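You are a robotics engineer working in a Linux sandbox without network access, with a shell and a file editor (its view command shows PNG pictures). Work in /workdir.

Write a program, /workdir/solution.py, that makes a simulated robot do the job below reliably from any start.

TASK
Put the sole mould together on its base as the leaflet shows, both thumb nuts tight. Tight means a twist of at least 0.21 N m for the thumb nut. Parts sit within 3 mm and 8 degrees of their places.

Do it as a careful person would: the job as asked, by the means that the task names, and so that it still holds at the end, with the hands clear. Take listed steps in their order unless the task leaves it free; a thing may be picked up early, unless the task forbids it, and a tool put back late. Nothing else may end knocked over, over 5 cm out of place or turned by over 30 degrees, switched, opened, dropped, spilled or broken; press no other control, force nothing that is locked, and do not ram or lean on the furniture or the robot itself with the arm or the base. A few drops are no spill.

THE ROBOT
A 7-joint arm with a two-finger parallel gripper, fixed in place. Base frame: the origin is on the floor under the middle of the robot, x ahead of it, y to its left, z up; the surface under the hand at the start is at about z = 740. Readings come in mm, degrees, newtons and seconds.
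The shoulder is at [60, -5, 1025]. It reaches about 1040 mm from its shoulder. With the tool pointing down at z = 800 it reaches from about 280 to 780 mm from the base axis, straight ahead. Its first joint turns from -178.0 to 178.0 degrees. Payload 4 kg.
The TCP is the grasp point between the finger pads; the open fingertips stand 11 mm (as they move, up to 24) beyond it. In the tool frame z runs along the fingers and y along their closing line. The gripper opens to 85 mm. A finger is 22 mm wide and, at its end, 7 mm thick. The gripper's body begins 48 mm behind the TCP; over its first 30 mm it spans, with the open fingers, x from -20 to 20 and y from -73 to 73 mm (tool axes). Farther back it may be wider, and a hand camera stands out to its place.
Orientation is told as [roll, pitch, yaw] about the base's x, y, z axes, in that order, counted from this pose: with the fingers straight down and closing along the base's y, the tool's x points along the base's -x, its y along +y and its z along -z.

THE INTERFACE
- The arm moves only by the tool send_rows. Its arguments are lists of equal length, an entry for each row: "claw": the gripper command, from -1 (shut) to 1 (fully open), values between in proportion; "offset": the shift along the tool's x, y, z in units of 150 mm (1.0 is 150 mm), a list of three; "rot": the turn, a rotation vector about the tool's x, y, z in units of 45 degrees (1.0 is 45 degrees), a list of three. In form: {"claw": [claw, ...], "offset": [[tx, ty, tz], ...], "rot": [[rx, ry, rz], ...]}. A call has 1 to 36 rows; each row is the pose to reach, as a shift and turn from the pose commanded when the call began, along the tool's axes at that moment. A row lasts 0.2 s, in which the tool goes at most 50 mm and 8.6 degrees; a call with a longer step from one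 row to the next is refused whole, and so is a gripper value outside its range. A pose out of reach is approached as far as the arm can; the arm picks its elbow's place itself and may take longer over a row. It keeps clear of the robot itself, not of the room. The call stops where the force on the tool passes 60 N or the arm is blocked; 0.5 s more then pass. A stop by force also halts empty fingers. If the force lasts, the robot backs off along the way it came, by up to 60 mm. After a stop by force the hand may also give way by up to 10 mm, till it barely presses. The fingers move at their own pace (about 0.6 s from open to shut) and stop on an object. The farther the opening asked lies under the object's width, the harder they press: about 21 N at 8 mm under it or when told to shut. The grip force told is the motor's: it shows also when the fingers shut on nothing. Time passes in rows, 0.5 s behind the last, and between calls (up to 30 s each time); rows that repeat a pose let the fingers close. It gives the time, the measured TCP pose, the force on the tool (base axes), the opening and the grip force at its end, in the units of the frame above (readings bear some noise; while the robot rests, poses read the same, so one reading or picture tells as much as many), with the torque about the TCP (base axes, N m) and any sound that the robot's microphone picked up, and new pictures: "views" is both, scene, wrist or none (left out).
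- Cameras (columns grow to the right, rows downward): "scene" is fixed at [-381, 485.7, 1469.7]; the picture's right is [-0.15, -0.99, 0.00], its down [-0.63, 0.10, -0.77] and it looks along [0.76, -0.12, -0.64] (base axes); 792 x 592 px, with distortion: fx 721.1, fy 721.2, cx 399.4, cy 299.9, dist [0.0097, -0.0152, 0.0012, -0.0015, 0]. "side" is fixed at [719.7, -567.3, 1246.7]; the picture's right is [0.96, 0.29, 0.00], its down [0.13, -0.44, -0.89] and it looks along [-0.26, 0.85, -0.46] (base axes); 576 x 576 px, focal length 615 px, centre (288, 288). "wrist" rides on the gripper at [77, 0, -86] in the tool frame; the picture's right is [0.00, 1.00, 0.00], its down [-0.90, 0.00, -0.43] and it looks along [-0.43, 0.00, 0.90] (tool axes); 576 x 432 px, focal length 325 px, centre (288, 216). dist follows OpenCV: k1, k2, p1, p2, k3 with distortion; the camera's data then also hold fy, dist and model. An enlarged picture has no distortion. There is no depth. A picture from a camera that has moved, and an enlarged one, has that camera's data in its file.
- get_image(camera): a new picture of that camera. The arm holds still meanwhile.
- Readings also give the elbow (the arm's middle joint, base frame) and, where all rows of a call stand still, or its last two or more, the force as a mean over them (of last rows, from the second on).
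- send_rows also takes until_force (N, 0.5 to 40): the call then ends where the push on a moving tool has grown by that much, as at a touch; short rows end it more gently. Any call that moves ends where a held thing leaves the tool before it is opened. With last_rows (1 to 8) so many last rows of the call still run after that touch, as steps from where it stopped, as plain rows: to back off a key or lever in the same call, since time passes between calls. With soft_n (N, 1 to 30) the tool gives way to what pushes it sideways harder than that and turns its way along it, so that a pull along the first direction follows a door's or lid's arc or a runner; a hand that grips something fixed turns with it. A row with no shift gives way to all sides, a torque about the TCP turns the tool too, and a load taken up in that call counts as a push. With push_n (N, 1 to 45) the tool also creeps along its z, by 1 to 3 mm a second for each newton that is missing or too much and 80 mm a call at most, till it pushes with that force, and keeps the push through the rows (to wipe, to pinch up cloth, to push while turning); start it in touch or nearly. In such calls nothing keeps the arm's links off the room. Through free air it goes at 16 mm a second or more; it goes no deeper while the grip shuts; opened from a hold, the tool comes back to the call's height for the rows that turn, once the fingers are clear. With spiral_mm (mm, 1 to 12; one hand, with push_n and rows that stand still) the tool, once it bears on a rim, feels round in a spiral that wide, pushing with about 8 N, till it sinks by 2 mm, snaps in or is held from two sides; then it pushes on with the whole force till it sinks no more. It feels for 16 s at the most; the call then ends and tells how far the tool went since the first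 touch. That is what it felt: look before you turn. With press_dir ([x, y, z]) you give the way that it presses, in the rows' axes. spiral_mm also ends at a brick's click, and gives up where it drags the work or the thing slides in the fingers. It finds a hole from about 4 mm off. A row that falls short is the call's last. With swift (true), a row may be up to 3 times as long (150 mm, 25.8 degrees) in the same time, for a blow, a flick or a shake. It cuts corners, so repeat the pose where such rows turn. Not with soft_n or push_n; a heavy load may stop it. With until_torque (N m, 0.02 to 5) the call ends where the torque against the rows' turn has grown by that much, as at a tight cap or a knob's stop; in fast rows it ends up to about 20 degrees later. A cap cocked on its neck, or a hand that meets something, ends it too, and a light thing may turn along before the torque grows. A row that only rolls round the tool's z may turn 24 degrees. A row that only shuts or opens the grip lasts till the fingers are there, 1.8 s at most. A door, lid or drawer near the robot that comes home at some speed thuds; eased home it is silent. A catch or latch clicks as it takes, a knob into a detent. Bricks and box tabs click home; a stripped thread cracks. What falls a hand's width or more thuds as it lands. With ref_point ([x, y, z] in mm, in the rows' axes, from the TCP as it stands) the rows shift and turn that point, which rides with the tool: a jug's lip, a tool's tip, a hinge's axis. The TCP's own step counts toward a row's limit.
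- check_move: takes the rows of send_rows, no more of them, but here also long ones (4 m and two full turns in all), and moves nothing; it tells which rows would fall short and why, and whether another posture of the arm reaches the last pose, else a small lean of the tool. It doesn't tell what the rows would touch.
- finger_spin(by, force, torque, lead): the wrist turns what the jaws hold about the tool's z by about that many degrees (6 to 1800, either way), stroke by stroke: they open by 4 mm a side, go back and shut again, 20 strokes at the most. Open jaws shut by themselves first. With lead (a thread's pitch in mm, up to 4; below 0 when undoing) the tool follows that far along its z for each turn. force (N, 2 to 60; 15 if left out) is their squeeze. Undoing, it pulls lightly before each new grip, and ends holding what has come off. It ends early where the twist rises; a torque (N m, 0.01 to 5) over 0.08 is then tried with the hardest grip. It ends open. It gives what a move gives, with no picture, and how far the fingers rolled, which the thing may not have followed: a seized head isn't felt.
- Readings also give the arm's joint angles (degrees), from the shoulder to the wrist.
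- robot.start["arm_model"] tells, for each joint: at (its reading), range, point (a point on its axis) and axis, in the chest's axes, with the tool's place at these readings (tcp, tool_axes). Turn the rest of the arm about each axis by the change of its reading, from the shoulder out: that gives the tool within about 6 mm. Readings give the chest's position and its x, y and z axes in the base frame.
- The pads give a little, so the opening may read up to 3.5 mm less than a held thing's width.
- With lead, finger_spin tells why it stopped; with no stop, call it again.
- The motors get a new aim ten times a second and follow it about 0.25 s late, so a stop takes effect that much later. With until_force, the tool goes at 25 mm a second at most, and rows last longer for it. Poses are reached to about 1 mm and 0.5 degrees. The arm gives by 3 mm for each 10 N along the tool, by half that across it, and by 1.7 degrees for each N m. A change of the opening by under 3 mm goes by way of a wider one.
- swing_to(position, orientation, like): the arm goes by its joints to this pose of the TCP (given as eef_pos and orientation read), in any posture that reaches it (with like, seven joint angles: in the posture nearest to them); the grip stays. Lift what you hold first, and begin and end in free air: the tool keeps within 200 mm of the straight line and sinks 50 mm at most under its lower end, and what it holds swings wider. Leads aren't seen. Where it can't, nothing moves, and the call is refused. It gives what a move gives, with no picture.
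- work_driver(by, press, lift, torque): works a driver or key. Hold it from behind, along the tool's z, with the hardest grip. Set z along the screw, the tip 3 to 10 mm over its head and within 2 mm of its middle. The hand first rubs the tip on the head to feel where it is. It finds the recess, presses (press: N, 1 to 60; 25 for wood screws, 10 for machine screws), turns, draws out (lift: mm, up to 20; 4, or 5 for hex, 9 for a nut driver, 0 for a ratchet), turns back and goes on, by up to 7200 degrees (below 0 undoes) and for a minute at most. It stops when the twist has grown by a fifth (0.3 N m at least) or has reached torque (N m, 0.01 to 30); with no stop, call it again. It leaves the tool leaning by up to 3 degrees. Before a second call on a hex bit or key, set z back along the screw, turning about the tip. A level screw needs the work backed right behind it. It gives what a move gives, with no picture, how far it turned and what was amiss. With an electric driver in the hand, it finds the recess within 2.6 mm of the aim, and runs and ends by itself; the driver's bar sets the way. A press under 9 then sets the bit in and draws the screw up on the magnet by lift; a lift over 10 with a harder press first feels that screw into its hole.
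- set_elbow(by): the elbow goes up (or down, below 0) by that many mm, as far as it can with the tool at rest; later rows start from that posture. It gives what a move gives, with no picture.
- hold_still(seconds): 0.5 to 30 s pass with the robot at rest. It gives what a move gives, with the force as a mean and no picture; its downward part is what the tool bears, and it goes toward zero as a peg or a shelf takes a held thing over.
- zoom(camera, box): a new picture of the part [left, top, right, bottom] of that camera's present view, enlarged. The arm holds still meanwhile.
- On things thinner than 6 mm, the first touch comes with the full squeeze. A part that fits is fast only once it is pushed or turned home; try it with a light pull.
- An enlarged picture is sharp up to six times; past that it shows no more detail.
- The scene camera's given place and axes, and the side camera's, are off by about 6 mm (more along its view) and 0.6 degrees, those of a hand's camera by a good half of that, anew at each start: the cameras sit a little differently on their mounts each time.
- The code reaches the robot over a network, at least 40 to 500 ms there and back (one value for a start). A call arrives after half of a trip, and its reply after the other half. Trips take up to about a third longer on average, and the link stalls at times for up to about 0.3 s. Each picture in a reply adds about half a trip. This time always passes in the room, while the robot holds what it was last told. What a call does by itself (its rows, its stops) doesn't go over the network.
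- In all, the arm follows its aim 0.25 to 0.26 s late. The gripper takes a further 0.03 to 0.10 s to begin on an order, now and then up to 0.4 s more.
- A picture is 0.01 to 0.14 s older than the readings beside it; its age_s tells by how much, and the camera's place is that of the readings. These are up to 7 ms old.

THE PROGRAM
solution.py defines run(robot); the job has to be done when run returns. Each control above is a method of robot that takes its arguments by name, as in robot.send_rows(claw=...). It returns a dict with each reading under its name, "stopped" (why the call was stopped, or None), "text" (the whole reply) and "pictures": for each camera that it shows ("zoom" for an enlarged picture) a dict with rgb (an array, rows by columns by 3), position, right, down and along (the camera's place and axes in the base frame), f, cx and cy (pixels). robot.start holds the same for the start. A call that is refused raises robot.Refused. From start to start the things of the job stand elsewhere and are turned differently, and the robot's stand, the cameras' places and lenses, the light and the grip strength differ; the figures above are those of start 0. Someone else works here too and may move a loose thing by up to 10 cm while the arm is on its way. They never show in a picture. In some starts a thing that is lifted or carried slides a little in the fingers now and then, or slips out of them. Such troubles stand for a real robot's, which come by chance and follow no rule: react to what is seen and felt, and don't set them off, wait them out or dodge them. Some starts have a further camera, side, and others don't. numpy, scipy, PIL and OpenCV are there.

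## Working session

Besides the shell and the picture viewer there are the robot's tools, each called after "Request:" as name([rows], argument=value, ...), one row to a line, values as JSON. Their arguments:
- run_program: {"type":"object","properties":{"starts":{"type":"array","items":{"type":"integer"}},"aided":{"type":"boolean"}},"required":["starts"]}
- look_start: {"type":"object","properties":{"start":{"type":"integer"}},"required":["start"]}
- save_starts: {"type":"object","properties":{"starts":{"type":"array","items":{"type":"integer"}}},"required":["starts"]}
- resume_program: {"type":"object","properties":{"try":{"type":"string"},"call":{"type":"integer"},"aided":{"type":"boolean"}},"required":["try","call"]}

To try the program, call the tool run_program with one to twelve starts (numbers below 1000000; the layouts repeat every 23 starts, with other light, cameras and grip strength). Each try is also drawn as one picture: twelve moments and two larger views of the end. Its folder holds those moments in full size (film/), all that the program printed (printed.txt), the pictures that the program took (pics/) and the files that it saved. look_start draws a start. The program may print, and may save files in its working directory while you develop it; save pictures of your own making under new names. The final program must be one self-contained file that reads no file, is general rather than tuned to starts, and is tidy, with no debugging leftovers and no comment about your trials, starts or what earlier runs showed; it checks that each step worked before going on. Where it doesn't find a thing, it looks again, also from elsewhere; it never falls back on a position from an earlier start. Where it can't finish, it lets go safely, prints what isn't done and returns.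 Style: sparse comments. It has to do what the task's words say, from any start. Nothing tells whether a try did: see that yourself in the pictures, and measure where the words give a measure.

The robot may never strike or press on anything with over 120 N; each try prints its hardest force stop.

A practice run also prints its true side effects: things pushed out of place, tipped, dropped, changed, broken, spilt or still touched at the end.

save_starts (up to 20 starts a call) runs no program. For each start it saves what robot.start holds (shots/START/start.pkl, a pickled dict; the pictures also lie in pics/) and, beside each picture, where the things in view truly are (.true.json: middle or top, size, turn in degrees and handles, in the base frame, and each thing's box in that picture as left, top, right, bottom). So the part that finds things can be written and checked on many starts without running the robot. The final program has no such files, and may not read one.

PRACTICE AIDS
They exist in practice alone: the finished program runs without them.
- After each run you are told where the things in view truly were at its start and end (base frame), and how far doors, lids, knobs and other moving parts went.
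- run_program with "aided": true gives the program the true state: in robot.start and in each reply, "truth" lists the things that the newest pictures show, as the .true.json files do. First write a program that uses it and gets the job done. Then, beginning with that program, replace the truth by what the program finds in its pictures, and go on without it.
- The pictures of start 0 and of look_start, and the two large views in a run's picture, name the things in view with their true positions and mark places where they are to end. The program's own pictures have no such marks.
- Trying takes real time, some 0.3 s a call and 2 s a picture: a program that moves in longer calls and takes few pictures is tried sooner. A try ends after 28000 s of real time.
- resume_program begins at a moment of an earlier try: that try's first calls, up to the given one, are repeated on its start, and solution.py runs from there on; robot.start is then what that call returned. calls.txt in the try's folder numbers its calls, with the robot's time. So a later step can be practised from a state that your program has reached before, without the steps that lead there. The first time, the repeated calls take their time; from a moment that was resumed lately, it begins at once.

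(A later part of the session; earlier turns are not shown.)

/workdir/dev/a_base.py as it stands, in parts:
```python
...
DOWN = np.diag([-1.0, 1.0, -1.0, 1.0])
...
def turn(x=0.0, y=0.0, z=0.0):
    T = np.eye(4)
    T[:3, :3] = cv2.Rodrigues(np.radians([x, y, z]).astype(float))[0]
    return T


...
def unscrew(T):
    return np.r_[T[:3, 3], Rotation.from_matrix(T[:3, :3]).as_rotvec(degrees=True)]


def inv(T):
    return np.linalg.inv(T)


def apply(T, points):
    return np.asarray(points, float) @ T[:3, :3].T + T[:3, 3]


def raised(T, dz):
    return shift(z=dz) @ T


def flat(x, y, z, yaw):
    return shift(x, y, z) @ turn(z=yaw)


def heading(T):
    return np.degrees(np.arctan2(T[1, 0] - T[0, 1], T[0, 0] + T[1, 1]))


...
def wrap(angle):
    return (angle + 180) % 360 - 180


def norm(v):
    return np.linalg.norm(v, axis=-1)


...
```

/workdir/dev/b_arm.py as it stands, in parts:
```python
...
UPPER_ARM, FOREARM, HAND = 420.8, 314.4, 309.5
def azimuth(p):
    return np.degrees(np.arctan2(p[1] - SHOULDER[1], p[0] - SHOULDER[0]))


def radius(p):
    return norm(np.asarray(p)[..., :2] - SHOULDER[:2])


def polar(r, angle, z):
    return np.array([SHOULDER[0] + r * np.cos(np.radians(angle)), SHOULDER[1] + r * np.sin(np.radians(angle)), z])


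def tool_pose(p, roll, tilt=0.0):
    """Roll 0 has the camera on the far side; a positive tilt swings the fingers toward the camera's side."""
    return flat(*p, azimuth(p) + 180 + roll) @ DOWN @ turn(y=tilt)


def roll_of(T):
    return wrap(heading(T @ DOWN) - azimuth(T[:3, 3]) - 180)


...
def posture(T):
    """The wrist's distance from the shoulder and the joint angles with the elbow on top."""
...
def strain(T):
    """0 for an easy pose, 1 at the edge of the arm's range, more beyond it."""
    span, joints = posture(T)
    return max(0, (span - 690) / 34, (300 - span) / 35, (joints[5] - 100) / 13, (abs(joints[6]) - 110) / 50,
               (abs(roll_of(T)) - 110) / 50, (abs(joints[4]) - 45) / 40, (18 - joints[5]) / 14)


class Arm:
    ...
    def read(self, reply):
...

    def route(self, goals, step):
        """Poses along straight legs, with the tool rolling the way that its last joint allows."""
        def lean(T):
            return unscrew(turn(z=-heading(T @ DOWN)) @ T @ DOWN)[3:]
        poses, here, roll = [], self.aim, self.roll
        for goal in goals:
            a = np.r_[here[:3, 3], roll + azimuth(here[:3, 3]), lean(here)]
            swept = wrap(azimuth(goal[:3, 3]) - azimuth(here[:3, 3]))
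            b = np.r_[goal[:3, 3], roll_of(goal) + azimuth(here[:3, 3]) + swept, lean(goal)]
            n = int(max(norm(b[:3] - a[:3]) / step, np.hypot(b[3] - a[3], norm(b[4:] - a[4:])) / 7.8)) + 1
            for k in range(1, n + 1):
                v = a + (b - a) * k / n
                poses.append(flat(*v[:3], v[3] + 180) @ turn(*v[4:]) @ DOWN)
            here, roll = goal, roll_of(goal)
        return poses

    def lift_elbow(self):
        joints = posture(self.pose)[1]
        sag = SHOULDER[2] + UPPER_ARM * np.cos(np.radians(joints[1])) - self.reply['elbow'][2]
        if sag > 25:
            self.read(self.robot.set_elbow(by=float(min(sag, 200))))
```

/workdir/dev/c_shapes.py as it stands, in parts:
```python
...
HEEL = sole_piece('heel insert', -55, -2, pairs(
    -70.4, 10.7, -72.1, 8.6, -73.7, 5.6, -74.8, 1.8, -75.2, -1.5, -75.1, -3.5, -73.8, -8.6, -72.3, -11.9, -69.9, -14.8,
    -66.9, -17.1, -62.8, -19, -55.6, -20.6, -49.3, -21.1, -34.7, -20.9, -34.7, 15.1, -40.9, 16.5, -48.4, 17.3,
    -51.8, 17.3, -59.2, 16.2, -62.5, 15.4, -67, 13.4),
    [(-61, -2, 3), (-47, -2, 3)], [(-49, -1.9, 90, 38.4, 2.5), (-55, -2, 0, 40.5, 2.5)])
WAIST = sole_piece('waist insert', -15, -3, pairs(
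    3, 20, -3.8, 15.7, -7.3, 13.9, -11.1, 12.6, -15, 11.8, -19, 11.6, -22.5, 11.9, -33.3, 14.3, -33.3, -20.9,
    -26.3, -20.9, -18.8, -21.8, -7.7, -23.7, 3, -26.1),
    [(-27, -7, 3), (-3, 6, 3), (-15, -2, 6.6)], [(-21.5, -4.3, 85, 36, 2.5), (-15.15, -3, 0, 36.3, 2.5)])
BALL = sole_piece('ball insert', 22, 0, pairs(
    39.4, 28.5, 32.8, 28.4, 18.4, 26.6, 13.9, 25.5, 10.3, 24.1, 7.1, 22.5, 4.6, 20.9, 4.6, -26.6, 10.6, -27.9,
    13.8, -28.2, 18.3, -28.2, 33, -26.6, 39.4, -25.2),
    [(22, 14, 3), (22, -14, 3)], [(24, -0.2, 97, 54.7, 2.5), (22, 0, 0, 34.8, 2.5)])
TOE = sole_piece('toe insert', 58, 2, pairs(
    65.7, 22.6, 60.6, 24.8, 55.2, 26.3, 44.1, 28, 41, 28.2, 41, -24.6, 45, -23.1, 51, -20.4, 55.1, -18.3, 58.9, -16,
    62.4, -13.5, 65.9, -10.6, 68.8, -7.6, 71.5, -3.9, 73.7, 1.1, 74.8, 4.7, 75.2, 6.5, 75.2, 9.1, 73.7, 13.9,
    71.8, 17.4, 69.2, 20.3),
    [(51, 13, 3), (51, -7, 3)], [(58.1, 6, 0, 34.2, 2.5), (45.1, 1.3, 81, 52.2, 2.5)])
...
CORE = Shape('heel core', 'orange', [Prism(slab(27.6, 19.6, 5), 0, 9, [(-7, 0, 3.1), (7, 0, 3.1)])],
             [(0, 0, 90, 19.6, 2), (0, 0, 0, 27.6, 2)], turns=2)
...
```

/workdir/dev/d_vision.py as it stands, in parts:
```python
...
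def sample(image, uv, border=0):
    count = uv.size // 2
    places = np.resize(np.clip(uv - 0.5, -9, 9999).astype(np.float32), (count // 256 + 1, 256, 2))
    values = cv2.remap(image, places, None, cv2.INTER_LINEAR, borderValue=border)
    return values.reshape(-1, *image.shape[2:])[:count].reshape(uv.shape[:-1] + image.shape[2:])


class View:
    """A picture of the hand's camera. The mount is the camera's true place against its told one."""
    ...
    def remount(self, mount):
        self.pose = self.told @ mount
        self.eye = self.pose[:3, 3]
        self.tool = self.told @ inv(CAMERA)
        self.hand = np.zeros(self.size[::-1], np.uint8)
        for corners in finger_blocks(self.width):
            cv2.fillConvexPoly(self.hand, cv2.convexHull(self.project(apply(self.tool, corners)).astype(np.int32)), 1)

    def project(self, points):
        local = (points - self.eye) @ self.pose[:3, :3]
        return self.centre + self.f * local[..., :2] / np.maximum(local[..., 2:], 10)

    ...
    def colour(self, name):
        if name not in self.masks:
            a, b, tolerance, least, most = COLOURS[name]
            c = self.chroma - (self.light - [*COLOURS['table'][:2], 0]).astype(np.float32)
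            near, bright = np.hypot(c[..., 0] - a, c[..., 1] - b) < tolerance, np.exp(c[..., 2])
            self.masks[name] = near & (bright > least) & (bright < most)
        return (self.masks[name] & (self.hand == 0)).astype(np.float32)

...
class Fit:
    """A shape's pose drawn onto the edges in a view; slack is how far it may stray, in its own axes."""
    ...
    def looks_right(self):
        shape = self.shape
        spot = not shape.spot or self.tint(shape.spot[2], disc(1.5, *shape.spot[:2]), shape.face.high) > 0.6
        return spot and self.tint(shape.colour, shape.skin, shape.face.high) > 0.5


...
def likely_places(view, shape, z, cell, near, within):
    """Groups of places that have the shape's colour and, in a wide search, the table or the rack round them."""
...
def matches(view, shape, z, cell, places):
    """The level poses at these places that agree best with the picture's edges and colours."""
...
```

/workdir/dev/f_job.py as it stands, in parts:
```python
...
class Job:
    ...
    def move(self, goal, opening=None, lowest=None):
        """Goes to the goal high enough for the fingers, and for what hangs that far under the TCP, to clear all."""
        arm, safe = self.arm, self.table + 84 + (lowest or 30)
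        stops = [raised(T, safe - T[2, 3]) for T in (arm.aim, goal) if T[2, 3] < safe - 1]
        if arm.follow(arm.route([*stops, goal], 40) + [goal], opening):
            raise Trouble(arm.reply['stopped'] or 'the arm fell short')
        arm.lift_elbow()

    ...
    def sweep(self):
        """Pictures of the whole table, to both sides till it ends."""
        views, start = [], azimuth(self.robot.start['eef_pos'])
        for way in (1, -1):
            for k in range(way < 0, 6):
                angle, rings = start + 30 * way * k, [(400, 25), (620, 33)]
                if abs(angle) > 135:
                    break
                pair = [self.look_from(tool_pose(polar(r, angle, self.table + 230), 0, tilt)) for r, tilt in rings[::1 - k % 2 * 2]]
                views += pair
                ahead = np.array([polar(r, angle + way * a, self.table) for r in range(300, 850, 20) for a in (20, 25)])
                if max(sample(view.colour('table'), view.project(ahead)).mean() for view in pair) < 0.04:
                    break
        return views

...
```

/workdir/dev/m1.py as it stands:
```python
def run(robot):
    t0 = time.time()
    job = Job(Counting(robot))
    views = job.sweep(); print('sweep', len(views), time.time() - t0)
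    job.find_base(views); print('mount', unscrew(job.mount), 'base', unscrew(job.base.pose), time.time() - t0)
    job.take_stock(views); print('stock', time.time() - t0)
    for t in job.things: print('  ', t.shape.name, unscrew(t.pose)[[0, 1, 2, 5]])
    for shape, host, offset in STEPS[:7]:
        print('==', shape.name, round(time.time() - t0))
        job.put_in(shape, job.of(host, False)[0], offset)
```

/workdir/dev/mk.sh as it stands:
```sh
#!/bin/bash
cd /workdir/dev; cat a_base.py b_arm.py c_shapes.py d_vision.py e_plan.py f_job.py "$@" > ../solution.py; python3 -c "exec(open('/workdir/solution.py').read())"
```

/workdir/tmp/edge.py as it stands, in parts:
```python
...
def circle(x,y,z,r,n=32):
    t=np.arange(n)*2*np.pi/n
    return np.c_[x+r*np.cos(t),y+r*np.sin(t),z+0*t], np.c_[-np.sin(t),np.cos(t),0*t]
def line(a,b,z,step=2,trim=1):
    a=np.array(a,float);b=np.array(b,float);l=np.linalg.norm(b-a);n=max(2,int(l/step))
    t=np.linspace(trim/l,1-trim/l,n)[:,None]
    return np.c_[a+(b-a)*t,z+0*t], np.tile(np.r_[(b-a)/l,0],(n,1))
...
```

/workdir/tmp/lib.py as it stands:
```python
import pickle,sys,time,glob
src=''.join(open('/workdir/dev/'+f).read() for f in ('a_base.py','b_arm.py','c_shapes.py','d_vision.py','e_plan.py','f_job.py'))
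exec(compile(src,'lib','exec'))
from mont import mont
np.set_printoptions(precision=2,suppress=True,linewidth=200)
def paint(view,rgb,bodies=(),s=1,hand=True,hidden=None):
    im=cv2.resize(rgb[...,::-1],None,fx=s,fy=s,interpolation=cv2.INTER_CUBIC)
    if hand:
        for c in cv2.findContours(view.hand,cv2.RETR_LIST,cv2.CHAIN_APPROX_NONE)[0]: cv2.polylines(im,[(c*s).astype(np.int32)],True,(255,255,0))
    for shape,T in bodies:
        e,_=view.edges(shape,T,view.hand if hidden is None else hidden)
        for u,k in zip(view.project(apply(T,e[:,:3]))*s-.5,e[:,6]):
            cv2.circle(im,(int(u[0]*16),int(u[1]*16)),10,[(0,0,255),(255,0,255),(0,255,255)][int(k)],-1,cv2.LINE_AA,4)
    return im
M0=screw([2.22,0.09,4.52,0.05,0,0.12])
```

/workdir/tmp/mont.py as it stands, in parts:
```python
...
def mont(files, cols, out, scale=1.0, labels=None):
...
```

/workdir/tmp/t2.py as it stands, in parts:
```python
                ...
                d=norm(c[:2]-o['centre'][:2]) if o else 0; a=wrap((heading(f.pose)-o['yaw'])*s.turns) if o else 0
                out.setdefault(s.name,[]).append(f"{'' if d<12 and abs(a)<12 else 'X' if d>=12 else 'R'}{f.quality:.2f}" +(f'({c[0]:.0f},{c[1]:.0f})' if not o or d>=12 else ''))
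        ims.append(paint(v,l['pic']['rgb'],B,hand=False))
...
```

Request:
run_program(starts=[0])

```text
start 0: the program crashed; ended at 27 s after 17 calls; force stops 0; side effects: none; picture: runs/010_start0/film.png
truly, at the start (base frame, mm): mould base middle [472.0, 315.0, 776.0], turned -42.0 degrees; heel insert middle [589.0, 480.0, 746.0], turned -133.0 degrees; waist insert middle [208.0, 365.0, 746.0], turned -139.0 degrees; ball insert middle [471.0, 513.0, 746.0], turned -175.0 degrees; toe insert middle [609.0, -53.0, 746.0], turned 49.0 degrees; heel core middle [345.0, 234.0, 744.0], turned 76.0 degrees; size plug middle [114.0, 651.0, 750.0], turned -97.0 degrees; guide pin middle [655.0, 107.0, 769.0], turned -56.0 degrees; guide pin middle [683.0, 66.0, 769.0], turned -56.0 degrees; guide pin middle [711.0, 24.0, 769.0], turned -56.0 degrees; guide pin middle [739.0, -17.0, 769.0], turned -56.0 degrees; side frame middle [231.0, 495.0, 752.0], turned 112.0 degrees; side frame middle [364.0, 679.0, 752.0], turned -80.0 degrees; mould lid middle [780.0, 207.0, 752.0], turned 150.0 degrees; sprue bush middle [493.0, 132.0, 753.0], turned 55.0 degrees; washer middle [627.0, 58.0, 769.0], turned -56.0 degrees
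truly, at the end (base frame, mm): mould base middle [472.0, 315.0, 776.0], turned -42.0 degrees; heel insert middle [589.0, 480.0, 746.0], turned -133.0 degrees; waist insert middle [208.0, 365.0, 746.0], turned -139.0 degrees; ball insert middle [471.0, 513.0, 746.0], turned -175.0 degrees; toe insert middle [609.0, -53.0, 746.0], turned 49.0 degrees; heel core middle [345.0, 234.0, 744.0], turned 76.0 degrees; size plug middle [114.0, 651.0, 750.0], turned -97.0 degrees; guide pin middle [655.0, 107.0, 769.0], turned -56.0 degrees; guide pin middle [683.0, 66.0, 769.0], turned -56.0 degrees; guide pin middle [711.0, 24.0, 769.0], turned -56.0 degrees; guide pin middle [739.0, -17.0, 769.0], turned -56.0 degrees; side frame middle [231.0, 495.0, 752.0], turned 112.0 degrees; side frame middle [364.0, 679.0, 752.0], turned -80.0 degrees; mould lid middle [780.0, 207.0, 752.0], turned 150.0 degrees; sprue bush middle [493.0, 132.0, 753.0], turned 55.0 degrees; washer middle [627.0, 58.0, 769.0], turned -56.0 degrees
    ! 15 send_rows None ["out of reach, approached as far as the arm can: row 6 (row 6: the arm would meet the robot's body; short by 9.0 mm and 0.0 degrees)"]
    ! 17 send_rows None ["out of reach, approached as far as the arm can: row 1 (row 1: the arm would meet the robot's body; short by 39.0 mm and 5.0 degrees)"]
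Traceback (most recent call last):
  File "solution.py", line 999, in run
    views = job.sweep(); print('sweep', len(views), time.time() - t0)
  File "solution.py", line 789, in sweep
    pair = [self.look_from(tool_pose(polar(r, angle, self.table + 230), 0, tilt)) for r, tilt in rings[::1 - k % 2 * 2]]
            ~~~~~~~~~~~~~~^^^^^^^^^^^^^^^^^^^^^^^^^^^^^^^^^^^^^^^^^^^^^^^^^^^^^^^
  File "solution.py", line 778, in look_from
    self.move(T, 85)
    ~~~~~~~~~^^^^^^^
  File "solution.py", line 774, in move
    raise Trouble(arm.reply['stopped'] or 'the arm fell short')
<run_path>.Trouble: the arm fell short
```

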